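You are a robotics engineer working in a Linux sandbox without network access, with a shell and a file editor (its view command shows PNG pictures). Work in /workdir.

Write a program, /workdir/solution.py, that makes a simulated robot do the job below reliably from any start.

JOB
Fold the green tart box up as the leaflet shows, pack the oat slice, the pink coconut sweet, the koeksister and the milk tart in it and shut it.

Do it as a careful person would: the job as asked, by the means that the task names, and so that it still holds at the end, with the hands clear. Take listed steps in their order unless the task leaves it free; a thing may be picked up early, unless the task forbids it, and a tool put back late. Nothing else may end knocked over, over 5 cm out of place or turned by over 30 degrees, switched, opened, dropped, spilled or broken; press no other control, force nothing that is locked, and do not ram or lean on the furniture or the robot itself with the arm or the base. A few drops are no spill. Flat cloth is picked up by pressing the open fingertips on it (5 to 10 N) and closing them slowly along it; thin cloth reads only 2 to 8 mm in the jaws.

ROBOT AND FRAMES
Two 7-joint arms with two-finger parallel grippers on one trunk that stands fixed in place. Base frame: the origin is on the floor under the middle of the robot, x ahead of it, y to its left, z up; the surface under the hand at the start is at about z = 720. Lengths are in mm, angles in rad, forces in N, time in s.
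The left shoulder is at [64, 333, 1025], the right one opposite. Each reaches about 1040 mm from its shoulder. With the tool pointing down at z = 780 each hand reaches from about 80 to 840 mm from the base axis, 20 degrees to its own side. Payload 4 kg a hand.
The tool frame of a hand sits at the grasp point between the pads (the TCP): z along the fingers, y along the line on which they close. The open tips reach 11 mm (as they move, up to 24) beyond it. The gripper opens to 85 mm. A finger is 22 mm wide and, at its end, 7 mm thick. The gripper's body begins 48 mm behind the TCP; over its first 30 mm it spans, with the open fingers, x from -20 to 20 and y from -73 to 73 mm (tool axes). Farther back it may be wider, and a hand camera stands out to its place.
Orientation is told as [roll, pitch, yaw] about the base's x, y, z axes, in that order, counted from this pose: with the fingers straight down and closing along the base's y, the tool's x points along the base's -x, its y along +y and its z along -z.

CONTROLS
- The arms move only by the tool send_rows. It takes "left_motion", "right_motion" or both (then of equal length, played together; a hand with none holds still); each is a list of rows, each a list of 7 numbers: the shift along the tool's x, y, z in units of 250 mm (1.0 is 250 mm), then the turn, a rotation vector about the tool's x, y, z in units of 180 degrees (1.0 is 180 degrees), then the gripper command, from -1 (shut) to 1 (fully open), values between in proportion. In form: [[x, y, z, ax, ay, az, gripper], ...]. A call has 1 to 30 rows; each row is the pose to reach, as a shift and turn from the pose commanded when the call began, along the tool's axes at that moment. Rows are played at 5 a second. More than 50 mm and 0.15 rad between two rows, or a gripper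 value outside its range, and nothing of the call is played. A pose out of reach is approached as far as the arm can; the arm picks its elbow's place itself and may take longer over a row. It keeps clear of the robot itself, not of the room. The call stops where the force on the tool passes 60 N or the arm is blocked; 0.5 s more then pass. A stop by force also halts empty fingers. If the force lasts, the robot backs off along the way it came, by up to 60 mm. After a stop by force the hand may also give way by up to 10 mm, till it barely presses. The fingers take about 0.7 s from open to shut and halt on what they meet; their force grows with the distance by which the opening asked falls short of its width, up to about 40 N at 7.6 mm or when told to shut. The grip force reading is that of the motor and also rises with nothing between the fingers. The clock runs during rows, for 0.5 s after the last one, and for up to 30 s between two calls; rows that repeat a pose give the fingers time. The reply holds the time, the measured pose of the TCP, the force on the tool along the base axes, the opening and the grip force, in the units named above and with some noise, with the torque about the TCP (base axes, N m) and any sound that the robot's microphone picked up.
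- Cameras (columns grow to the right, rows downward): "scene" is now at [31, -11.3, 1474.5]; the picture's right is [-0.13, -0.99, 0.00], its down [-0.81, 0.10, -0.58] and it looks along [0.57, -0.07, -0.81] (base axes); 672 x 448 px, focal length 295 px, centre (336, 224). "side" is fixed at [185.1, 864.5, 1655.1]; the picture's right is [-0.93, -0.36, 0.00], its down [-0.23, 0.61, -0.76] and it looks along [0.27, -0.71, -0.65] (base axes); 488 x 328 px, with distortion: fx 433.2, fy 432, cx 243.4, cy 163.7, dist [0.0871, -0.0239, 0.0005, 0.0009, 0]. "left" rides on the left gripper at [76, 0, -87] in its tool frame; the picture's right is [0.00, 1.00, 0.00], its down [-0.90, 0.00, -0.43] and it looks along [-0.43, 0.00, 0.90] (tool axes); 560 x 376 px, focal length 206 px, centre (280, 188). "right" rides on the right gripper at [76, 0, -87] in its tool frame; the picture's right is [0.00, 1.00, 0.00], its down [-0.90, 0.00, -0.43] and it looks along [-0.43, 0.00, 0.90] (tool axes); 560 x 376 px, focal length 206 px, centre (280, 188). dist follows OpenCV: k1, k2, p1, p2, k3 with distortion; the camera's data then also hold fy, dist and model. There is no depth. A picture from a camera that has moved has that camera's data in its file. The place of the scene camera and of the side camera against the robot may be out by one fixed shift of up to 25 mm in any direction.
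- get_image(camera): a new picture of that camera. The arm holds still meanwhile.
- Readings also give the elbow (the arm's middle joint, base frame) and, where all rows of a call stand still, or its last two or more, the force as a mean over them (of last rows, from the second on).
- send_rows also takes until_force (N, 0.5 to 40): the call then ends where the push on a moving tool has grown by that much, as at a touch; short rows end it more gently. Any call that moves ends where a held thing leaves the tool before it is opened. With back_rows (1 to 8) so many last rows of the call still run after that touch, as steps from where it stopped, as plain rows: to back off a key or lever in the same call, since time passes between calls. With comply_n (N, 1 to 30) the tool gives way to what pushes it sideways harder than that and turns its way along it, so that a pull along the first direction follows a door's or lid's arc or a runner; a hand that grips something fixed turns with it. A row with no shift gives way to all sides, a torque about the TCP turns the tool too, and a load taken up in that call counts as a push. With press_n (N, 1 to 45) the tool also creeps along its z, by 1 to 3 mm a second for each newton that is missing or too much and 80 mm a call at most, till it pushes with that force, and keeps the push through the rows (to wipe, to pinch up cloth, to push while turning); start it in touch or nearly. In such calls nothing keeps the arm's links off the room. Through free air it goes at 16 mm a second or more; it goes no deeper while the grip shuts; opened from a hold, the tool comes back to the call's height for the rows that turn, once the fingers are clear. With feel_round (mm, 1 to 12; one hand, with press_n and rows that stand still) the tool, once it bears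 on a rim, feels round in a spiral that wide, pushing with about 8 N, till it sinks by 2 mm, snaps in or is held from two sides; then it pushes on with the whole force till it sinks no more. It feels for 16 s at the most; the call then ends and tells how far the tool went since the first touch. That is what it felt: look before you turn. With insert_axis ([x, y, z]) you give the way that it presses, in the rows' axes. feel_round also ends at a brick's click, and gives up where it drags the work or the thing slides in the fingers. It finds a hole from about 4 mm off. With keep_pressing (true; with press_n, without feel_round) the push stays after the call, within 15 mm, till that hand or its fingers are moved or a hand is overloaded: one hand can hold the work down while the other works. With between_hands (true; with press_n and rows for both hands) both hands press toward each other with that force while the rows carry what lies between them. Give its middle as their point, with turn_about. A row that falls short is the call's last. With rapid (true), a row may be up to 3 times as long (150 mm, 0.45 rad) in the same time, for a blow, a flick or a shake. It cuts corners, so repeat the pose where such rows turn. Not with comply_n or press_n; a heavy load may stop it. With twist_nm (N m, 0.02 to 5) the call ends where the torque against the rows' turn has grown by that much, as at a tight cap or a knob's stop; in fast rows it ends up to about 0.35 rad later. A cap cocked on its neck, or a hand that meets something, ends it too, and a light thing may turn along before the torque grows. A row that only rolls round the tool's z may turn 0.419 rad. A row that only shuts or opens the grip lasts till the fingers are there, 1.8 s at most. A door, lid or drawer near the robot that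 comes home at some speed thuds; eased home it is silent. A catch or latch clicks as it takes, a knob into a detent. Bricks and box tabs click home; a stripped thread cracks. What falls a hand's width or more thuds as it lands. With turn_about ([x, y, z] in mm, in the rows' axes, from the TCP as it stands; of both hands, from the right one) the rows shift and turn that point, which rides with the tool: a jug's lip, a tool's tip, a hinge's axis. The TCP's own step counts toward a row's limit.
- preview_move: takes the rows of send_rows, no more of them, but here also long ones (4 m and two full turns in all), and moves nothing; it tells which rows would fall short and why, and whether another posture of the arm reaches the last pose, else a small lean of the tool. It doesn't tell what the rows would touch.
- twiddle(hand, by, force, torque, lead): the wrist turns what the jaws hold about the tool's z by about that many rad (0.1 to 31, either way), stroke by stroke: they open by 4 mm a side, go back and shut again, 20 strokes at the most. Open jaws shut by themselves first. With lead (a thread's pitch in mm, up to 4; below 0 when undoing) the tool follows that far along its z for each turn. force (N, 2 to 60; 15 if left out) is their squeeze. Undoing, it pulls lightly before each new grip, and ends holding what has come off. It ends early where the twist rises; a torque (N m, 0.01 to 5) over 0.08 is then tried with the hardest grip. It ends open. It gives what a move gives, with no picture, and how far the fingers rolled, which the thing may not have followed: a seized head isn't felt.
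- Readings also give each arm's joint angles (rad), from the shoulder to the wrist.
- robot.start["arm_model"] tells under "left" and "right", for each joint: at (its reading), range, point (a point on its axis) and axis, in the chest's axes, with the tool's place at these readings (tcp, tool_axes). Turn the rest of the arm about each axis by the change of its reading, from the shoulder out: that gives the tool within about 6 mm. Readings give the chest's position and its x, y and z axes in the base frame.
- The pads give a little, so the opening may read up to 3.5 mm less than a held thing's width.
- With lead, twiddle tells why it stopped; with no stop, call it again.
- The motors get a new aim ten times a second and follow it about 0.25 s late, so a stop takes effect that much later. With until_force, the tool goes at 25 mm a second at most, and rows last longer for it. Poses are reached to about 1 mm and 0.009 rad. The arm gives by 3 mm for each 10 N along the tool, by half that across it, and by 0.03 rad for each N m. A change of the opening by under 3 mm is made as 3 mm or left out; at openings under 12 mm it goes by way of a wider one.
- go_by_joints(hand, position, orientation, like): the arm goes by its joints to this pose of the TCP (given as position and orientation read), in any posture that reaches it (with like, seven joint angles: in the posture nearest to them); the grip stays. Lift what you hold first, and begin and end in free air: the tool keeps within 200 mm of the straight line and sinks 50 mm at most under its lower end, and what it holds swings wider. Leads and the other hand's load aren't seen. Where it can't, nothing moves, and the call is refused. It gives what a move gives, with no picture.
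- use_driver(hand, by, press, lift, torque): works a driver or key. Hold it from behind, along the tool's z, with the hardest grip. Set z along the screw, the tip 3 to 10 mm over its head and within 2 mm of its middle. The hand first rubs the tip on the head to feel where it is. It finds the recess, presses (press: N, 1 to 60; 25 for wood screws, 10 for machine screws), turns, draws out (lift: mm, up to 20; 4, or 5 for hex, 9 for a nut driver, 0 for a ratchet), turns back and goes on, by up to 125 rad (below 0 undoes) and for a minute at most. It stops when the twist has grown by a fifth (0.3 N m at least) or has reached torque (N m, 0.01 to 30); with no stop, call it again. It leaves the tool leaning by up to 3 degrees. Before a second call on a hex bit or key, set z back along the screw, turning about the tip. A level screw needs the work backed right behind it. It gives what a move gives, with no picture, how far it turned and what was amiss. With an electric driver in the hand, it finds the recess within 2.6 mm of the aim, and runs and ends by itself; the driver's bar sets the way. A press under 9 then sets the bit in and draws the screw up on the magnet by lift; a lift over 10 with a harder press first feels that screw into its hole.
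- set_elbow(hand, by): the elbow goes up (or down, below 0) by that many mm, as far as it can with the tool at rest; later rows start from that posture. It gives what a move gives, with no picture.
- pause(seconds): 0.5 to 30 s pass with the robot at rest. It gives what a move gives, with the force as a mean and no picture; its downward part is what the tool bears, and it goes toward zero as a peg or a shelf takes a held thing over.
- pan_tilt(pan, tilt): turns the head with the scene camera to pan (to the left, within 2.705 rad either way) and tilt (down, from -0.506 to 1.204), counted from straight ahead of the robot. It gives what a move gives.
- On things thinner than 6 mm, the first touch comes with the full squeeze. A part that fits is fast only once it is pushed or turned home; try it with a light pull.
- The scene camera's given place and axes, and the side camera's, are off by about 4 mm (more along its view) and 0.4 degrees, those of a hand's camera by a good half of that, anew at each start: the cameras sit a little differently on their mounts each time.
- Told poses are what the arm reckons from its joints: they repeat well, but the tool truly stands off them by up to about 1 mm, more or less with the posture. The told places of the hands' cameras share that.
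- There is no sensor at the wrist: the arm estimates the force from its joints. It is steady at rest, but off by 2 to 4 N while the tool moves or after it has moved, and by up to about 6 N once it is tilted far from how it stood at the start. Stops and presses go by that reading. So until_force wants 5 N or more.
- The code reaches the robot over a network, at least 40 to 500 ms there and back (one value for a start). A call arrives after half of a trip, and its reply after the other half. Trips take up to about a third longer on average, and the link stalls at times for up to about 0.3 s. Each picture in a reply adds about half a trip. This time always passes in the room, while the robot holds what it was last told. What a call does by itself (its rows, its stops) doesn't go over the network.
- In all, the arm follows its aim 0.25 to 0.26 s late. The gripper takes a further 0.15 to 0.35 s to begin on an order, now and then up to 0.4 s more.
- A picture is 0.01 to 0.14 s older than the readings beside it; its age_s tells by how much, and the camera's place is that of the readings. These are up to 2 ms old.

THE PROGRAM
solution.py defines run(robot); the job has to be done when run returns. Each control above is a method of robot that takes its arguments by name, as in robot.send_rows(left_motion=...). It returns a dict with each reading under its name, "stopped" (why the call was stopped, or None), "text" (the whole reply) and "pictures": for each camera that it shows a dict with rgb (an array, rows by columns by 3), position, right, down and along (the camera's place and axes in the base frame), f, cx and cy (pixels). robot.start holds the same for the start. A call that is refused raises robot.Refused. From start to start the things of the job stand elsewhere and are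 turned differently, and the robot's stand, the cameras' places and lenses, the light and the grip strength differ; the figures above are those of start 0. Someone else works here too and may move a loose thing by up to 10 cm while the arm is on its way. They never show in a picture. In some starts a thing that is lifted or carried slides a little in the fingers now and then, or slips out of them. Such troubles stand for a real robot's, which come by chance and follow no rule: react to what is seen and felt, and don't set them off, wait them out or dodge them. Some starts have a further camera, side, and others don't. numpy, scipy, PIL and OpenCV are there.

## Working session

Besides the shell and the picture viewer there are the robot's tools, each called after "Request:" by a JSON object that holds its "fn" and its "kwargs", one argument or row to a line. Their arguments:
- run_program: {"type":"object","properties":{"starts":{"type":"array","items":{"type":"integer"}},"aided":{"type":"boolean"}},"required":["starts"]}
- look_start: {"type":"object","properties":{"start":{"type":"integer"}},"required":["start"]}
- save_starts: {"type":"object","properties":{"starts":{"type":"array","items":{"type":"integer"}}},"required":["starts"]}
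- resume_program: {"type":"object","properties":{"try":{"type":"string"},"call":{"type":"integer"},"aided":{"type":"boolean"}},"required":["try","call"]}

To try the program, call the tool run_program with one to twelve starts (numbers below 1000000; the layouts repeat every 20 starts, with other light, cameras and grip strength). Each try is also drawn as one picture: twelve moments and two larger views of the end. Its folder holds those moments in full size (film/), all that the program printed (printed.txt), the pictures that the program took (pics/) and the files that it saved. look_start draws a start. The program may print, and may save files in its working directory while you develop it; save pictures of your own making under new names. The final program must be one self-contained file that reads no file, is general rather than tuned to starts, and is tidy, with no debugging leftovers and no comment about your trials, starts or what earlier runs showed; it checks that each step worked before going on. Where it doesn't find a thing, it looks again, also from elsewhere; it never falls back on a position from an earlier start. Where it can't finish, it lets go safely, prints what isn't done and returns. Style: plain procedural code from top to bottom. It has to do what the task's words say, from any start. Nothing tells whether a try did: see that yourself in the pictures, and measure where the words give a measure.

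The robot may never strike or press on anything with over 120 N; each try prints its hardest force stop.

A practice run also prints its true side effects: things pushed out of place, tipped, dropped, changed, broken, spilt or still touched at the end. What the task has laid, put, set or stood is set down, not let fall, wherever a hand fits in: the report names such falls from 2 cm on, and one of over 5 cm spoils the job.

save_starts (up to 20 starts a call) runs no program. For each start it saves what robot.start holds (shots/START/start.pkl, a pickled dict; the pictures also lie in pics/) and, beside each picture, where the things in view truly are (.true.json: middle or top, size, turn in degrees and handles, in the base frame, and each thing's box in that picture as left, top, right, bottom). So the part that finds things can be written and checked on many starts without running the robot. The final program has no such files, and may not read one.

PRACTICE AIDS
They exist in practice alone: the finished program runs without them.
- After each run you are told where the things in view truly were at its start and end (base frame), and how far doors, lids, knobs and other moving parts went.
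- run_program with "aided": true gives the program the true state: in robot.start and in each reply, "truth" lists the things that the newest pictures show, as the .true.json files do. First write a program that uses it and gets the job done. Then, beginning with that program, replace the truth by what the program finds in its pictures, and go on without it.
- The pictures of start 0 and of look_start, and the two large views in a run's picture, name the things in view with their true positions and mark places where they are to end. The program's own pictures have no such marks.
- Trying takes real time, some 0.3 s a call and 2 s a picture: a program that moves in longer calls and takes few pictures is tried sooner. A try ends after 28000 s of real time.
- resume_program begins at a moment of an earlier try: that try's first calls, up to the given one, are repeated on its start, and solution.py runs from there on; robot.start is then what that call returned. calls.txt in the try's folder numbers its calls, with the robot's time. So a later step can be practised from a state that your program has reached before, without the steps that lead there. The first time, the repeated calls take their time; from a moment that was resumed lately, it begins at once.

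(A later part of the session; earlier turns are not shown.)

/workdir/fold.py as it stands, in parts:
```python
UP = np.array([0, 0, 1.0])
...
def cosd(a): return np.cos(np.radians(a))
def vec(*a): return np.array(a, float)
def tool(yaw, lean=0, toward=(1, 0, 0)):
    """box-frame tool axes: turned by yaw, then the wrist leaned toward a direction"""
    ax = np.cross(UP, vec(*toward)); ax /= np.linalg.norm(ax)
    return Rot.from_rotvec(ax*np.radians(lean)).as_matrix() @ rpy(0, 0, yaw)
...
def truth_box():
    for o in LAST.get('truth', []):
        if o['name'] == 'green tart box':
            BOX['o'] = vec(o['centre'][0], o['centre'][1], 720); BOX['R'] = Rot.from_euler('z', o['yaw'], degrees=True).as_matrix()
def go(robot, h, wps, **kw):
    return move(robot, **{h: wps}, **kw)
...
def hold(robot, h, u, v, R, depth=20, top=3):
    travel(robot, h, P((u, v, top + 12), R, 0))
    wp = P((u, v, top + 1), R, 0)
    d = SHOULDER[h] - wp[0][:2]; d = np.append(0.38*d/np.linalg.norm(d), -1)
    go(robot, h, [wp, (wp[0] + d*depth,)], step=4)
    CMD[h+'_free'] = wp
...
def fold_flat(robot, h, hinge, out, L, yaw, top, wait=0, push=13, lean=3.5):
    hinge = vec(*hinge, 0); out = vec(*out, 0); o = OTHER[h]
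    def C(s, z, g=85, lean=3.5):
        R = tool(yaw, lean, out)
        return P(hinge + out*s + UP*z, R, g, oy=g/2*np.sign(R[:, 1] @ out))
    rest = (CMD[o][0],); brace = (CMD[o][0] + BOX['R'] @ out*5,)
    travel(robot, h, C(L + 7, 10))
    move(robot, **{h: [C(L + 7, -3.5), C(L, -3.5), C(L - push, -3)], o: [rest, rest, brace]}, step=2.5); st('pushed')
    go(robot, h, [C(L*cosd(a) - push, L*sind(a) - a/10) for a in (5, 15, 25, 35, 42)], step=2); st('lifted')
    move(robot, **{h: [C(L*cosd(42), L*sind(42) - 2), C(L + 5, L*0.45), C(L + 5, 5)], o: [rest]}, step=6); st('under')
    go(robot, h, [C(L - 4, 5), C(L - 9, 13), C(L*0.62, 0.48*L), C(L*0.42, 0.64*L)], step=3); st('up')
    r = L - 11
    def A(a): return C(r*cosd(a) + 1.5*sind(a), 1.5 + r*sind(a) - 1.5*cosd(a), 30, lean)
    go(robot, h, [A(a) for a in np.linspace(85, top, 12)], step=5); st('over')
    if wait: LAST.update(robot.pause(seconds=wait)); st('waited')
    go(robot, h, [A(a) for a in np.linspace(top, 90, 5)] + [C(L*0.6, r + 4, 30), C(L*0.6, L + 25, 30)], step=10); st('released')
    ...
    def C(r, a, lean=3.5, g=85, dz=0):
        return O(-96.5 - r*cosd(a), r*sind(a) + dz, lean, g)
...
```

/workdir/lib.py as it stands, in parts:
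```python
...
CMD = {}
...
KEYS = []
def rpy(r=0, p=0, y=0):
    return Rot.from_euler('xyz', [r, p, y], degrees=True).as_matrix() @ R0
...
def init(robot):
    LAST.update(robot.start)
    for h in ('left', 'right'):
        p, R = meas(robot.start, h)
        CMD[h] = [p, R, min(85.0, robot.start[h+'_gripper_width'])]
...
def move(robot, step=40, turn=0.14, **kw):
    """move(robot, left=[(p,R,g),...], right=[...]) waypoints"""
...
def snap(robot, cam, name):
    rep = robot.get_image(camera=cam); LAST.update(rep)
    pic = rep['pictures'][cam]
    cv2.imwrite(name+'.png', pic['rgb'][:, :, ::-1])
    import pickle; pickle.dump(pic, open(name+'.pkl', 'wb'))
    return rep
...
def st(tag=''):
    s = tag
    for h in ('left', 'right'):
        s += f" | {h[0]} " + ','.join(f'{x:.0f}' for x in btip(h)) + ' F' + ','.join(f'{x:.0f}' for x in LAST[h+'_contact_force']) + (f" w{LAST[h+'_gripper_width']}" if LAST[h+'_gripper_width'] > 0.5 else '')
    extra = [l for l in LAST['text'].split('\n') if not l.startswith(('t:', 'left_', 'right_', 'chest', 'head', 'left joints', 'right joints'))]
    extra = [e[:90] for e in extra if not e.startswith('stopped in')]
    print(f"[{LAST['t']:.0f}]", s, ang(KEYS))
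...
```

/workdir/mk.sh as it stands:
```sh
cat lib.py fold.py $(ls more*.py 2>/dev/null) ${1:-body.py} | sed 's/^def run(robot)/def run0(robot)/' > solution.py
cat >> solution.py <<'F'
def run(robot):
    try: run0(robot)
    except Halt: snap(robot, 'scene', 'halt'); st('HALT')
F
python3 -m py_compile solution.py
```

Request:
{"fn": "resume_program", "kwargs": {
  "try": "025_start17",
  "call": 103,
  "aided": true
}}

```text
start 17: the program ran to its end; ended at 373 s after 10 calls; force stops 0; side effects: tart box front is still touched; tart box roll is still touched; tart box inner is still touched; picture: runs/026_start17/film.png
truly, at the start (base frame, mm): green tart box middle [600.0, -29.0, 721.0], turned 0.0 degrees; oat slice middle [551.0, -356.0, 739.0], turned -100.0 degrees; green tart box inside top [600.0, -27.0, 723.0], turned 0.0 degrees; pink coconut sweet middle [485.0, -350.0, 740.0], turned -88.0 degrees; koeksister middle [615.0, -362.0, 740.0], turned -91.0 degrees; milk tart middle [684.0, -368.0, 740.0], turned -95.0 degrees; green tart box left side middle [483.0, -29.0, 721.0], turned to 0.0 degrees (shut 90.0, open 0.0); green tart box back wall middle [600.0, 93.0, 721.0], turned to -0.0 degrees (shut 90.0, open 0.0); green tart box left back ear middle [483.0, 93.0, 721.0], turned to 0.0 degrees (shut 90.0, open 0.0); cake board middle [587.0, -359.0, 725.0], turned -95.0 degrees; green tart box right side middle [717.0, -29.0, 721.0], turned to 0.0 degrees (shut 90.0, open 0.0); green tart box front wall middle [600.0, -151.0, 721.0], turned to -0.0 degrees (shut 90.0, open 0.0); green tart box right back ear middle [717.0, 93.0, 721.0], turned to 0.0 degrees (shut 90.0, open 0.0); green tart box left front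 ear middle [483.0, -151.0, 721.0], turned to -0.0 degrees (shut 90.0, open 0.0); green tart box lid middle [600.0, 210.0, 721.0], turned to 0.0 degrees (shut 90.0, open 0.0); green tart box left lid wing middle [493.0, 214.0, 721.0], turned to 0.0 degrees (shut 90.0, open 0.0)
truly, at the end (base frame, mm): green tart box middle [603.0, -29.0, 721.0], turned 0.0 degrees; oat slice middle [551.0, -356.0, 739.0], turned -100.0 degrees; green tart box inside top [603.0, -27.0, 723.0], turned 0.0 degrees; pink coconut sweet middle [485.0, -350.0, 740.0], turned -88.0 degrees; koeksister middle [615.0, -362.0, 740.0], turned -91.0 degrees; milk tart middle [684.0, -368.0, 740.0], turned -95.0 degrees; green tart box left front ear middle [539.0, -122.0, 748.0], turned to 89.7 degrees (shut 90.0, open 0.0); green tart box inner wall middle [602.0, -117.0, 750.0], turned to 104.5 degrees (shut 90.0, open 0.0); green tart box front wall middle [602.0, -126.0, 747.0], turned to 89.5 degrees (shut 90.0, open 0.0); green tart box wall top middle [602.0, -123.0, 774.0], turned to 69.4 degrees (shut 90.0, open 0.0); green tart box right front ear middle [665.0, -123.0, 748.0], turned to 89.7 degrees (shut 90.0, open 0.0); green tart box left side middle [511.0, -28.0, 747.0], turned to 88.2 degrees (shut 90.0, open 0.0); green tart box right side middle [695.0, -30.0, 747.0], turned to 88.2 degrees (shut 90.0, open 0.0); green tart box right back ear middle [667.0, 66.0, 748.0], turned to 85.1 degrees (shut 90.0, open 0.0); green tart box left back ear middle [540.0, 67.0, 748.0], turned to 85.4 degrees (shut 90.0, open 0.0); green tart box back wall middle [604.0, 93.0, 721.0], turned to -0.0 degrees (shut 90.0, open 0.0)
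truly, parts that move: green tart box left side turns from 90 (shut) to 0 (open) degrees: 0 at the start, 0 to 88.3 on the way, 88.2 at the end; green tart box back wall turns from 90 (shut) to 0 (open) degrees: -0 at the start, -1.2 to -0 on the way, -0 at the end; green tart box left back ear turns from 90 (shut) to 0 (open) degrees: 0 at the start, 0 to 85.4 on the way, 85.4 at the end; green tart box right side turns from 90 (shut) to 0 (open) degrees: 0 at the start, 0 to 88.3 on the way, 88.2 at the end; green tart box front wall turns from 90 (shut) to 0 (open) degrees: -0 at the start, -0 to 97.8 on the way, 89.5 at the end; green tart box right back ear turns from 90 (shut) to 0 (open) degrees: 0 at the start, 0 to 85.1 on the way, 85.1 at the end; green tart box left front ear turns from 90 (shut) to 0 (open) degrees: -0 at the start, -0 to 138.6 on the way, 89.7 at the end; green tart box lid turns from 90 (shut) to 0 (open) degrees: 0 at the start, 0 to 0 on the way, 0 at the end
[352] begin | l 1,35,7 F-0,3,31 | r 1,-93,23 F-1,-2,9 w9.2 box 603,-28,721 y-1 t0 fw=90 iw=120 lfe=90 ls=88 rfe=90 rs=88 wt=59
[354] light | l 1,35,7 F-1,4,31 | r -3,-91,15 F2,0,0 w13.6 box 603,-28,721 y-1 t0 fw=90 iw=119 lfe=90 ls=88 rfe=90 rs=88 wt=55
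[357] slid | l 1,35,7 F-1,3,31 | r -42,-91,15 F4,1,-3 w13.6 box 603,-28,721 y-1 t0 fw=90 iw=121 lfe=90 ls=88 rfe=90 rs=88 wt=52
[360] left up | l -5,38,64 F0,1,-1 | r -42,-93,15 F1,-3,-1 w14.0 box 601,-29,722 y0 t0 fw=90 iw=120 lfe=90 ls=88 rfe=90 rs=88 wt=52
[364] over ridge | l 55,-92,57 F-6,5,19 | r -42,-93,15 F2,-3,-2 w14.0 box 601,-29,722 y0 t0 fw=90 iw=117 lfe=90 ls=88 rfe=90 rs=88 wt=56
[367] z 56 | l 55,-93,56 F-8,7,28 | r -42,-93,15 F3,-4,-3 w14.0 box 602,-29,723 y0 t1 fw=89 iw=103 lfe=90 ls=88 rfe=90 rs=88 wt=71
[368] z 50 | l 56,-93,55 F-8,7,34 | r -42,-93,15 F4,-4,-3 w14.0 box 602,-29,723 y0 t1 fw=89 iw=103 lfe=90 ls=88 rfe=90 rs=88 wt=71
[370] z 45 | l 56,-93,55 F-6,8,38 | r -42,-93,15 F3,-4,-3 w14.0 box 603,-29,722 y0 t0 fw=89 iw=103 lfe=90 ls=88 rfe=90 rs=88 wt=71
  ! [372] stopped in row 4 (left hand): the arm was blocked; the commanded pose is now the measured one 
[372] HALT | l 57,-93,57 F-0,0,4 | r -43,-93,14 F3,-4,-1 w14.0 box 603,-29,721 y0 t0 fw=90 iw=104 lfe=90 ls=88 rfe=90 rs=88 wt=69
```

```bash
cd /workdir && tail -11 runs/026_start17/calls.txt | tr '\n' ';'; cat > body.py <<'E'
def run(robot):
    init(robot); truth_box(); CMD['right'][2] = 13; CMD['left'][2] = 0
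    KEYS[:] = 'fw wt iw ls rs lfe rfe'.split()
    st('begin')
    go(robot, 'right', [(None, None, 10)]*6); st('10')
    go(robot, 'right', [(None, None, 0)]*6); st('shut')
    snap(robot, 'left', 's1')
    p = CMD['left'][0]
    go(robot, 'left', [(p + UP*30,), (p + vec(0, 40, 80),)], step=6); st('left off')
    p = CMD['right'][0]
    go(robot, 'right', [(None, None, 30)]*5 + [(p + UP*100,)], step=15)
    snap(robot, 'right', 's3'); st('end')
E
sh mk.sh
```

```text
103 351.7 s get_image;104 353.7 s send_rows;105 357.1 s send_rows;106 359.8 s send_rows;107 363.2 s send_rows;108 364.3 s send_rows;109 366.6 s send_rows;110 368.4 s send_rows;111 370.1 s send_rows;112 372.2 s send_rows;113 372.6 s get_image;
```

Request:
{"fn": "resume_program", "kwargs": {
  "try": "026_start17",
  "call": 110,
  "aided": true
}}

```text
start 17: the program ran to its end; ended at 383 s after 6 calls; force stops 0; side effects: none; picture: runs/027_start17/film.png
truly, at the start (base frame, mm): green tart box middle [600.0, -29.0, 721.0], turned 0.0 degrees; oat slice middle [551.0, -356.0, 739.0], turned -100.0 degrees; green tart box inside top [600.0, -27.0, 723.0], turned 0.0 degrees; pink coconut sweet middle [485.0, -350.0, 740.0], turned -88.0 degrees; koeksister middle [615.0, -362.0, 740.0], turned -91.0 degrees; milk tart middle [684.0, -368.0, 740.0], turned -95.0 degrees; green tart box left side middle [483.0, -29.0, 721.0], turned to 0.0 degrees (shut 90.0, open 0.0); green tart box back wall middle [600.0, 93.0, 721.0], turned to -0.0 degrees (shut 90.0, open 0.0); green tart box left back ear middle [483.0, 93.0, 721.0], turned to 0.0 degrees (shut 90.0, open 0.0); cake board middle [587.0, -359.0, 725.0], turned -95.0 degrees; green tart box right side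 middle [717.0, -29.0, 721.0], turned to 0.0 degrees (shut 90.0, open 0.0); green tart box front wall middle [600.0, -151.0, 721.0], turned to -0.0 degrees (shut 90.0, open 0.0); green tart box right back ear middle [717.0, 93.0, 721.0], turned to 0.0 degrees (shut 90.0, open 0.0); green tart box left front ear middle [483.0, -151.0, 721.0], turned to -0.0 degrees (shut 90.0, open 0.0); green tart box lid middle [600.0, 210.0, 721.0], turned to 0.0 degrees (shut 90.0, open 0.0); green tart box left lid wing middle [493.0, 214.0, 721.0], turned to 0.0 degrees (shut 90.0, open 0.0)
truly, at the end (base frame, mm): green tart box middle [603.0, -28.0, 722.0], turned -1.0 degrees; oat slice middle [551.0, -356.0, 739.0], turned -100.0 degrees; green tart box inside top [603.0, -26.0, 723.0], turned -1.0 degrees; pink coconut sweet middle [485.0, -350.0, 740.0], turned -88.0 degrees; koeksister middle [615.0, -362.0, 740.0], turned -91.0 degrees; milk tart middle [684.0, -368.0, 740.0], turned -95.0 degrees; green tart box wall top middle [602.0, -121.0, 774.0], turned to 72.9 degrees (shut 90.0, open 0.0); green tart box right front ear middle [665.0, -123.0, 748.0], turned to 89.6 degrees (shut 90.0, open 0.0); green tart box right side middle [696.0, -30.0, 747.0], turned to 88.5 degrees (shut 90.0, open 0.0); green tart box inner wall middle [602.0, -118.0, 749.0], turned to 105.9 degrees (shut 90.0, open 0.0); green tart box front wall middle [602.0, -125.0, 747.0], turned to 89.7 degrees (shut 90.0, open 0.0); green tart box left side middle [511.0, -26.0, 747.0], turned to 88.5 degrees (shut 90.0, open 0.0); green tart box right back ear middle [669.0, 66.0, 748.0], turned to 85.1 degrees (shut 90.0, open 0.0); green tart box left back ear middle [542.0, 69.0, 748.0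], turned to 85.4 degrees (shut 90.0, open 0.0); green tart box back wall middle [606.0, 94.0, 722.0], turned to 0.0 degrees (shut 90.0, open 0.0); tart box leaflet middle [889.0, -1.0, 853.0], turned -83.0 degrees
truly, parts that move: green tart box left side turns from 90 (shut) to 0 (open) degrees: 0 at the start, 0 to 88.6 on the way, 88.5 at the end; green tart box back wall turns from 90 (shut) to 0 (open) degrees: -0 at the start, -1.2 to -0 on the way, 0 at the end; green tart box left back ear turns from 90 (shut) to 0 (open) degrees: 0 at the start, 0 to 85.4 on the way, 85.4 at the end; green tart box right side turns from 90 (shut) to 0 (open) degrees: 0 at the start, 0 to 88.6 on the way, 88.5 at the end; green tart box front wall turns from 90 (shut) to 0 (open) degrees: -0 at the start, -0 to 90.5 on the way, 89.7 at the end; green tart box right back ear turns from 90 (shut) to 0 (open) degrees: 0 at the start, 0 to 85.1 on the way, 85.1 at the end; green tart box left front ear turns from 90 (shut) to 0 (open) degrees: -0 at the start, -0 to 90 on the way, 89.6 at the end; green tart box lid turns from 90 (shut) to 0 (open) degrees: 0 at the start, 0 to 0 on the way, 0 at the end
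[368] begin | l 55,-93,55 F-8,7,34 | r -43,-91,15 F4,-4,-3 w14.0 box 602,-29,723 y0 t1 fw=89 iw=103 lfe=90 ls=88 rs=88 wt=71
[371] 10 | l 56,-93,55 F-7,7,34 | r -43,-91,15 F4,-3,-3 w13.6 box 603,-29,722 y0 t0 fw=89 iw=104 lfe=90 ls=88 rs=88 wt=71
[374] shut | l 56,-92,55 F-6,7,34 | r -42,-92,15 F5,-4,-2 w9.2 box 604,-28,722 y-1 t0 fw=90 iw=107 lfe=90 ls=88 rs=88 wt=73
[378] left off | l 52,-51,106 F-0,-0,-1 | r -43,-91,15 F1,-2,-0 w9.2 box 603,-28,722 y-1 t0 fw=90 iw=105 lfe=90 ls=89 rfe=90 rs=89 wt=75
[382] end | l 52,-51,105 F-0,0,-1 | r -43,-91,115 F2,-1,-3 w30.0 box 603,-28,722 y-1 t0 fw=90 iw=106 ls=88 rfe=90 rs=88 wt=73
```

```bash
cd /workdir
cp fold.py fold_027.py
python3 - <<'E'
s=open('fold.py').read()
s=s.replace("""    go(robot, h, [A(a) for a in np.linspace(85, top, 12)], step=5); st('over')
""","""    go(robot, h, [A(a) for a in np.linspace(85, 149, 12)], step=5); st('over')
    for a in range(155, top + 1, 5): go(robot, h, [A(a - 2), A(a)], step=1); st(f'over {a}')
""")
s=s.replace("; st('pushed')\n    go(robot, h, [C(L*cosd(a) - push","\n    go(robot, h, [C(L*cosd(a) - push").replace("step=6); st('under')\n    go(robot, h, [C(L - 4","step=6)\n    go(robot, h, [C(L - 4").replace("step=3); st('up')\n    r = L","step=3)\n    r = L")
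open('fold.py','w').write(s)
E
cat > body.py <<'E'
def run(robot):
    init(robot)
    KEYS[:] = 'fw bw ls rs lfe lbe'.split()
    robot.pan_tilt(pan=0, tilt=0.95)
    move(robot, left=[([450, 130, 950], rpy(0,0,90), 85)], right=[([600, -250, 950], rpy(0,0,90), 0)])
    snap(robot, 'scene', 's1'); truth_box()
    hold(robot, 'right', 45, -10, tool(180, 15, (0.5,-1,0)), 23)
    fold_flat(robot, 'left', (-92, 0), (-1, 0), 51, 90, 170, wait=8, lean=15)
E
sh mk.sh
```

```text
(no output)
```

Request:
{"fn": "run_program", "kwargs": {
  "starts": [17,3,8],
  "aided": true
}}

```text
start 17: the program ran to its end; ended at 60 s after 19 calls; force stops 0; side effects: tart box is still touched; picture: runs/028_start17/film.png
truly, at the start (base frame, mm): green tart box middle [600.0, -29.0, 721.0], turned 0.0 degrees; oat slice middle [551.0, -356.0, 739.0], turned -100.0 degrees; green tart box inside top [600.0, -27.0, 723.0], turned 0.0 degrees; pink coconut sweet middle [485.0, -350.0, 740.0], turned -88.0 degrees; koeksister middle [615.0, -362.0, 740.0], turned -91.0 degrees; milk tart middle [684.0, -368.0, 740.0], turned -95.0 degrees; green tart box left side middle [483.0, -29.0, 721.0], turned to 0.0 degrees (shut 90.0, open 0.0); green tart box back wall middle [600.0, 93.0, 721.0], turned to -0.0 degrees (shut 90.0, open 0.0); green tart box left back ear middle [483.0, 93.0, 721.0], turned to 0.0 degrees (shut 90.0, open 0.0); cake board middle [587.0, -359.0, 725.0], turned -95.0 degrees; green tart box right side middle [717.0, -29.0, 721.0], turned to 0.0 degrees (shut 90.0, open 0.0); green tart box front wall middle [600.0, -151.0, 721.0], turned to -0.0 degrees (shut 90.0, open 0.0); green tart box right back ear middle [717.0, 93.0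, 721.0], turned to 0.0 degrees (shut 90.0, open 0.0); green tart box left front ear middle [483.0, -151.0, 721.0], turned to -0.0 degrees (shut 90.0, open 0.0); green tart box lid middle [600.0, 210.0, 721.0], turned to 0.0 degrees (shut 90.0, open 0.0); green tart box left lid wing middle [493.0, 214.0, 721.0], turned to 0.0 degrees (shut 90.0, open 0.0)
truly, at the end (base frame, mm): green tart box middle [602.0, -29.0, 721.0], turned 0.0 degrees; oat slice middle [551.0, -356.0, 739.0], turned -100.0 degrees; green tart box inside top [602.0, -27.0, 723.0], turned 0.0 degrees; pink coconut sweet middle [485.0, -350.0, 740.0], turned -88.0 degrees; koeksister middle [615.0, -362.0, 740.0], turned -91.0 degrees; milk tart middle [684.0, -368.0, 740.0], turned -95.0 degrees; green tart box left side middle [508.0, -28.0, 747.0], turned to 83.7 degrees (shut 90.0, open 0.0); green tart box right side middle [719.0, -29.0, 722.0], turned to 0.0 degrees (shut 90.0, open 0.0); green tart box front wall middle [601.0, -151.0, 722.0], turned to 0.0 degrees (shut 90.0, open 0.0); green tart box right front ear middle [718.0, -152.0, 722.0], turned to 0.0 degrees (shut 90.0, open 0.0); green tart box left back ear middle [490.0, 87.0, 745.0], turned to -39.7 degrees (shut 90.0, open 0.0); green tart box left front ear middle [489.0, -144.0, 745.0], turned to -39.7 degrees (shut 90.0, open 0.0); green tart box wall top middle [601.0, -180.0, 722.0], turned to -0.0 degrees (shut 90.0, open 0.0); green tart box back wall middle [602.0, 93.0, 721.0], turned to 0.0 degrees (shut 90.0, open 0.0); green tart box right back ear middle [719.0, 92.0, 722.0], turned to 0.0 degrees (shut 90.0, open 0.0); green tart box inner wall middle [601.0, -208.0, 722.0], turned to -0.0 degrees (shut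 90.0, open 0.0)
truly, parts that move: green tart box left side turns from 90 (shut) to 0 (open) degrees: 0 at the start, 0 to 158.5 on the way, 83.7 at the end; green tart box back wall turns from 90 (shut) to 0 (open) degrees: -0 at the start, -0 to -0 on the way, 0 at the end; green tart box left back ear turns from 90 (shut) to 0 (open) degrees: 0 at the start, -70.8 to 0 on the way, -39.7 at the end; green tart box right side turns from 90 (shut) to 0 (open) degrees: 0 at the start, 0 to 0 on the way, 0 at the end; green tart box front wall turns from 90 (shut) to 0 (open) degrees: -0 at the start, -0 to -0 on the way, 0 at the end; green tart box right back ear turns from 90 (shut) to 0 (open) degrees: 0 at the start, 0 to 0 on the way, 0 at the end; green tart box left front ear turns from 90 (shut) to 0 (open) degrees: -0 at the start, -70.8 to -0 on the way, -39.7 at the end; green tart box lid turns from 90 (shut) to 0 (open) degrees: 0 at the start, 0 to 0 on the way, 0 at the end
[26] lifted | l -87,-1,33 F-16,2,6 w85.6 | r 46,-11,4 F7,2,25 box 601,-29,721 y0 t0 bw=0 fw=0 lbe=0 lfe=0 ls=38 rs=0
[38] over | l -46,0,32 F-5,3,8 w30.4 | r 46,-11,4 F-1,-2,28 box 602,-29,721 y0 t0 bw=0 fw=0 lbe=-6 lfe=-6 ls=138 rs=0
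[40] over 155 | l -45,0,30 F-6,4,10 w30.4 | r 46,-11,4 F-1,-2,28 box 602,-29,721 y0 t0 bw=0 fw=0 lbe=-16 lfe=-16 ls=142 rs=0
[42] over 160 | l -43,0,28 F-6,5,12 w30.4 | r 46,-11,4 F-0,-2,28 box 602,-29,721 y0 t0 bw=0 fw=0 lbe=-25 lfe=-25 ls=146 rs=0
[44] over 165 | l -42,0,26 F-8,5,14 w30.8 | r 47,-11,4 F-0,-2,28 box 602,-29,721 y0 t0 bw=0 fw=0 lbe=-35 lfe=-35 ls=149 rs=0
[46] over 170 | l -39,-0,21 F-4,4,10 w30.4 | r 47,-11,4 F-0,-2,28 box 602,-29,721 y0 t0 bw=0 fw=0 lbe=-67 lfe=-67 ls=158 rs=0
[55] waited | l -39,-0,21 F-4,4,10 w30.4 | r 47,-11,4 F-0,-2,28 box 602,-29,721 y0 t0 bw=0 fw=0 lbe=-71 lfe=-71 ls=158 rs=0
[59] released | l -107,1,77 F0,-0,1 w29.6 | r 47,-11,4 F-1,-2,28 box 602,-29,721 y0 t0 bw=0 fw=0 lbe=-40 lfe=-40 ls=84 rs=0

start 3: the program ran to its end; ended at 57 s after 19 calls; force stops 0; side effects: tart box is still touched; picture: runs/028_start3/film.png
truly, at the start (base frame, mm): green tart box middle [600.0, -29.0, 721.0], turned 0.0 degrees; oat slice middle [565.0, -355.0, 739.0], turned -98.0 degrees; green tart box inside top [600.0, -27.0, 723.0], turned 0.0 degrees; pink coconut sweet middle [499.0, -352.0, 740.0], turned -86.0 degrees; koeksister middle [629.0, -359.0, 740.0], turned -89.0 degrees; milk tart middle [699.0, -363.0, 740.0], turned -93.0 degrees; green tart box left side middle [483.0, -29.0, 721.0], turned to 0.0 degrees (shut 90.0, open 0.0); green tart box left back ear middle [483.0, 93.0, 721.0], turned to 0.0 degrees (shut 90.0, open 0.0); green tart box left front ear middle [483.0, -151.0, 721.0], turned to -0.0 degrees (shut 90.0, open 0.0); green tart box left lid wing middle [493.0, 214.0, 721.0], turned to 0.0 degrees (shut 90.0, open 0.0); green tart box back wall middle [600.0, 94.0,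 721.0], turned to -0.0 degrees (shut 90.0, open 0.0); cake board middle [601.0, -357.0, 725.0], turned -93.0 degrees; green tart box front wall middle [600.0, -151.0, 721.0], turned to -0.0 degrees (shut 90.0, open 0.0); green tart box wall top middle [600.0, -180.0, 721.0], turned to -0.0 degrees (shut 90.0, open 0.0); green tart box lid middle [600.0, 211.0, 721.0], turned to 0.0 degrees (shut 90.0, open 0.0); right curtain middle [257.0, -535.0, 1430.0], slid to 480.9 (shut 0.0, open 566.0)
truly, at the end (base frame, mm): green tart box middle [601.0, -29.0, 721.0], turned 0.0 degrees; oat slice middle [565.0, -355.0, 739.0], turned -98.0 degrees; green tart box inside top [601.0, -27.0, 723.0], turned 0.0 degrees; pink coconut sweet middle [499.0, -352.0, 740.0], turned -86.0 degrees; koeksister middle [629.0, -359.0, 740.0], turned -89.0 degrees; milk tart middle [699.0, -363.0, 740.0], turned -93.0 degrees; green tart box left side middle [507.0, -29.0, 747.0], turned to 84.9 degrees (shut 90.0, open 0.0); green tart box right side middle [718.0, -29.0, 722.0], turned to 0.0 degrees (shut 90.0, open 0.0); green tart box front wall middle [601.0, -151.0, 722.0], turned to 0.0 degrees (shut 90.0, open 0.0); green tart box right front ear middle [718.0, -152.0, 722.0], turned to 0.0 degrees (shut 90.0, open 0.0); green tart box left back ear middle [489.0, 87.0, 745.0], turned to -40.0 degrees (shut 90.0, open 0.0); green tart box left front ear middle [488.0, -144.0, 745.0], turned to -40.0 degrees (shut 90.0, open 0.0); green tart box wall top middle [601.0, -180.0, 722.0], turned to -0.0 degrees (shut 90.0, open 0.0); green tart box back wall middle [601.0, 93.0, 721.0], turned to 0.0 degrees (shut 90.0, open 0.0); green tart box right back ear middle [718.0,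 93.0, 722.0], turned to 0.0 degrees (shut 90.0, open 0.0); green tart box inner wall middle [601.0, -208.0, 722.0], turned to -0.0 degrees (shut 90.0, open 0.0)
truly, parts that move: green tart box left side turns from 90 (shut) to 0 (open) degrees: 0 at the start, 0 to 158.7 on the way, 84.9 at the end; green tart box left back ear turns from 90 (shut) to 0 (open) degrees: 0 at the start, -71.4 to 0 on the way, -40 at the end; green tart box left front ear turns from 90 (shut) to 0 (open) degrees: -0 at the start, -71.5 to -0 on the way, -40 at the end; green tart box left lid wing turns from 90 (shut) to 0 (open) degrees: 0 at the start, 0 to 0 on the way, 0 at the end; green tart box back wall turns from 90 (shut) to 0 (open) degrees: -0 at the start, -0 to -0 on the way, 0 at the end; green tart box front wall turns from 90 (shut) to 0 (open) degrees: -0 at the start, -0 to -0 on the way, 0 at the end; green tart box wall top turns from 90 (shut) to 0 (open) degrees: -0 at the start, -0 to -0 on the way, -0 at the end; green tart box lid turns from 90 (shut) to 0 (open) degrees: 0 at the start, 0 to 0 on the way, 0 at the end
[26] lifted | l -87,-2,33 F-20,3,5 w85.6 | r 45,-10,4 F8,3,26 box 601,-29,721 y0 t0 bw=0 fw=0 lbe=0 lfe=0 ls=38 rs=0
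[38] over | l -47,-0,32 F-6,1,6 w31.2 | r 46,-10,3 F-0,1,29 box 601,-29,721 y0 t0 bw=0 fw=0 lbe=-6 lfe=-6 ls=138 rs=0
[39] over 155 | l -45,-0,30 F-7,2,8 w31.2 | r 46,-10,3 F0,1,28 box 601,-29,721 y0 t0 bw=0 fw=0 lbe=-16 lfe=-17 ls=142 rs=0
[41] over 160 | l -43,-0,28 F-8,2,10 w31.6 | r 46,-10,3 F0,1,28 box 601,-29,721 y0 t0 bw=0 fw=0 lbe=-26 lfe=-26 ls=146 rs=0
[42] over 165 | l -42,-0,26 F-8,3,12 w31.6 | r 46,-10,3 F0,0,28 box 601,-29,721 y0 t0 bw=0 fw=0 lbe=-35 lfe=-35 ls=149 rs=0
[44] over 170 | l -39,-0,21 F-4,2,9 w30.8 | r 46,-10,4 F0,1,28 box 601,-29,721 y0 t0 bw=0 fw=0 lbe=-68 lfe=-68 ls=158 rs=0
[53] waited | l -39,-0,21 F-4,2,9 w30.8 | r 46,-10,3 F0,1,28 box 601,-29,721 y0 t0 bw=0 fw=0 lbe=-71 lfe=-72 ls=159 rs=0
[56] released | l -107,0,78 F-0,1,-1 w30.0 | r 46,-10,4 F0,0,29 box 601,-29,721 y0 t0 bw=0 fw=0 lbe=-40 lfe=-40 ls=85 rs=0

start 8: the program ran to its end; ended at 56 s after 19 calls; force stops 0; side effects: tart box is still touched; picture: runs/028_start8/film.png
truly, at the start (base frame, mm): green tart box middle [600.0, -29.0, 721.0], turned 0.0 degrees; oat slice middle [560.0, -361.0, 739.0], turned -96.0 degrees; green tart box inside top [600.0, -27.0, 723.0], turned 0.0 degrees; pink coconut sweet middle [494.0, -360.0, 740.0], turned -84.0 degrees; koeksister middle [624.0, -362.0, 740.0], turned -87.0 degrees; milk tart middle [694.0, -364.0, 740.0], turned -91.0 degrees; green tart box left back ear middle [483.0, 93.0, 721.0], turned to 0.0 degrees (shut 90.0, open 0.0); green tart box left side middle [483.0, -29.0, 721.0], turned to 0.0 degrees (shut 90.0, open 0.0); cake board middle [596.0, -362.0, 725.0], turned -91.0 degrees; green tart box back wall middle [600.0, 93.0, 721.0], turned to -0.0 degrees (shut 90.0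, open 0.0); green tart box left lid wing middle [493.0, 214.0, 721.0], turned to 0.0 degrees (shut 90.0, open 0.0); green tart box lid middle [600.0, 210.0, 721.0], turned to 0.0 degrees (shut 90.0, open 0.0); green tart box left front ear middle [483.0, -151.0, 721.0], turned to -0.0 degrees (shut 90.0, open 0.0); green tart box inner wall middle [600.0, -208.0, 721.0], turned to 0.0 degrees (shut 90.0, open 0.0); green tart box front wall middle [600.0, -151.0, 721.0], turned to -0.0 degrees (shut 90.0, open 0.0); green tart box right back ear middle [717.0, 93.0, 721.0], turned to 0.0 degrees (shut 90.0, open 0.0)
truly, at the end (base frame, mm): green tart box middle [601.0, -29.0, 721.0], turned 0.0 degrees; oat slice middle [560.0, -361.0, 739.0], turned -96.0 degrees; green tart box inside top [601.0, -27.0, 723.0], turned 0.0 degrees; pink coconut sweet middle [494.0, -360.0, 740.0], turned -84.0 degrees; koeksister middle [624.0, -362.0, 740.0], turned -87.0 degrees; milk tart middle [694.0, -364.0, 740.0], turned -91.0 degrees; green tart box left side middle [507.0, -28.0, 747.0], turned to 85.0 degrees (shut 90.0, open 0.0); green tart box right side middle [718.0, -29.0, 722.0], turned to 0.0 degrees (shut 90.0, open 0.0); green tart box front wall middle [601.0, -151.0, 722.0], turned to 0.0 degrees (shut 90.0, open 0.0); green tart box right front ear middle [718.0, -152.0, 722.0], turned to -0.0 degrees (shut 90.0, open 0.0); green tart box left back ear middle [489.0, 87.0, 745.0], turned to -40.2 degrees (shut 90.0, open 0.0); green tart box left front ear middle [488.0, -144.0, 745.0], turned to -40.2 degrees (shut 90.0, open 0.0); green tart box wall top middle [600.0, -180.0, 722.0], turned to -0.0 degrees (shut 90.0, open 0.0); green tart box back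 wall middle [601.0, 94.0, 721.0], turned to 0.0 degrees (shut 90.0, open 0.0); green tart box right back ear middle [718.0, 93.0, 722.0], turned to 0.0 degrees (shut 90.0, open 0.0); green tart box inner wall middle [600.0, -208.0, 722.0], turned to -0.0 degrees (shut 90.0, open 0.0)
truly, parts that move: green tart box left back ear turns from 90 (shut) to 0 (open) degrees: 0 at the start, -71.7 to 0 on the way, -40.2 at the end; green tart box left side turns from 90 (shut) to 0 (open) degrees: 0 at the start, 0 to 158.7 on the way, 85 at the end; green tart box back wall turns from 90 (shut) to 0 (open) degrees: -0 at the start, -0 to -0 on the way, 0 at the end; green tart box left lid wing turns from 90 (shut) to 0 (open) degrees: 0 at the start, 0 to 0 on the way, 0 at the end; green tart box lid turns from 90 (shut) to 0 (open) degrees: 0 at the start, 0 to 0 on the way, 0 at the end; green tart box left front ear turns from 90 (shut) to 0 (open) degrees: -0 at the start, -71.7 to -0 on the way, -40.2 at the end; green tart box inner wall turns from 90 (shut) to 0 (open) degrees: 0 at the start, 0 to 0 on the way, -0 at the end; green tart box front wall turns from 90 (shut) to 0 (open) degrees: -0 at the start, -0 to -0 on the way, 0 at the end
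[25] lifted | l -88,-1,33 F-17,1,8 w85.7 | r 45,-10,4 F9,0,25 box 600,-29,721 y0 t0 bw=0 fw=0 lbe=0 lfe=0 ls=38 rs=0
[36] over | l -47,1,32 F-7,4,9 w31.5 | r 46,-10,4 F1,-1,28 box 601,-29,721 y0 t0 bw=0 fw=0 lbe=-6 lfe=-6 ls=138 rs=0
[38] over 155 | l -44,1,30 F-8,5,11 w31.5 | r 46,-10,4 F1,-1,28 box 601,-29,721 y0 t0 bw=0 fw=0 lbe=-18 lfe=-18 ls=143 rs=0
[40] over 160 | l -43,1,28 F-9,5,13 w31.5 | r 46,-10,4 F2,-1,28 box 601,-29,721 y0 t0 bw=0 fw=0 lbe=-28 lfe=-28 ls=147 rs=0
[41] over 165 | l -41,1,26 F-10,5,13 w31.5 | r 46,-10,4 F2,-1,28 box 601,-29,721 y0 t0 bw=0 fw=0 lbe=-39 lfe=-39 ls=150 rs=0
[43] over 170 | l -40,1,21 F-6,3,12 w30.8 | r 46,-10,4 F2,-1,28 box 601,-29,721 y0 t0 bw=0 fw=0 lbe=-69 lfe=-69 ls=158 rs=0
[52] waited | l -39,1,21 F-6,2,11 w31.2 | r 46,-10,4 F2,-1,28 box 601,-29,721 y0 t0 bw=0 fw=0 lbe=-72 lfe=-72 ls=159 rs=0
[56] released | l -108,0,77 F1,0,0 w30.0 | r 46,-10,4 F1,-1,28 box 601,-29,721 y0 t0 bw=0 fw=0 lbe=-40 lfe=-40 ls=85 rs=0
```

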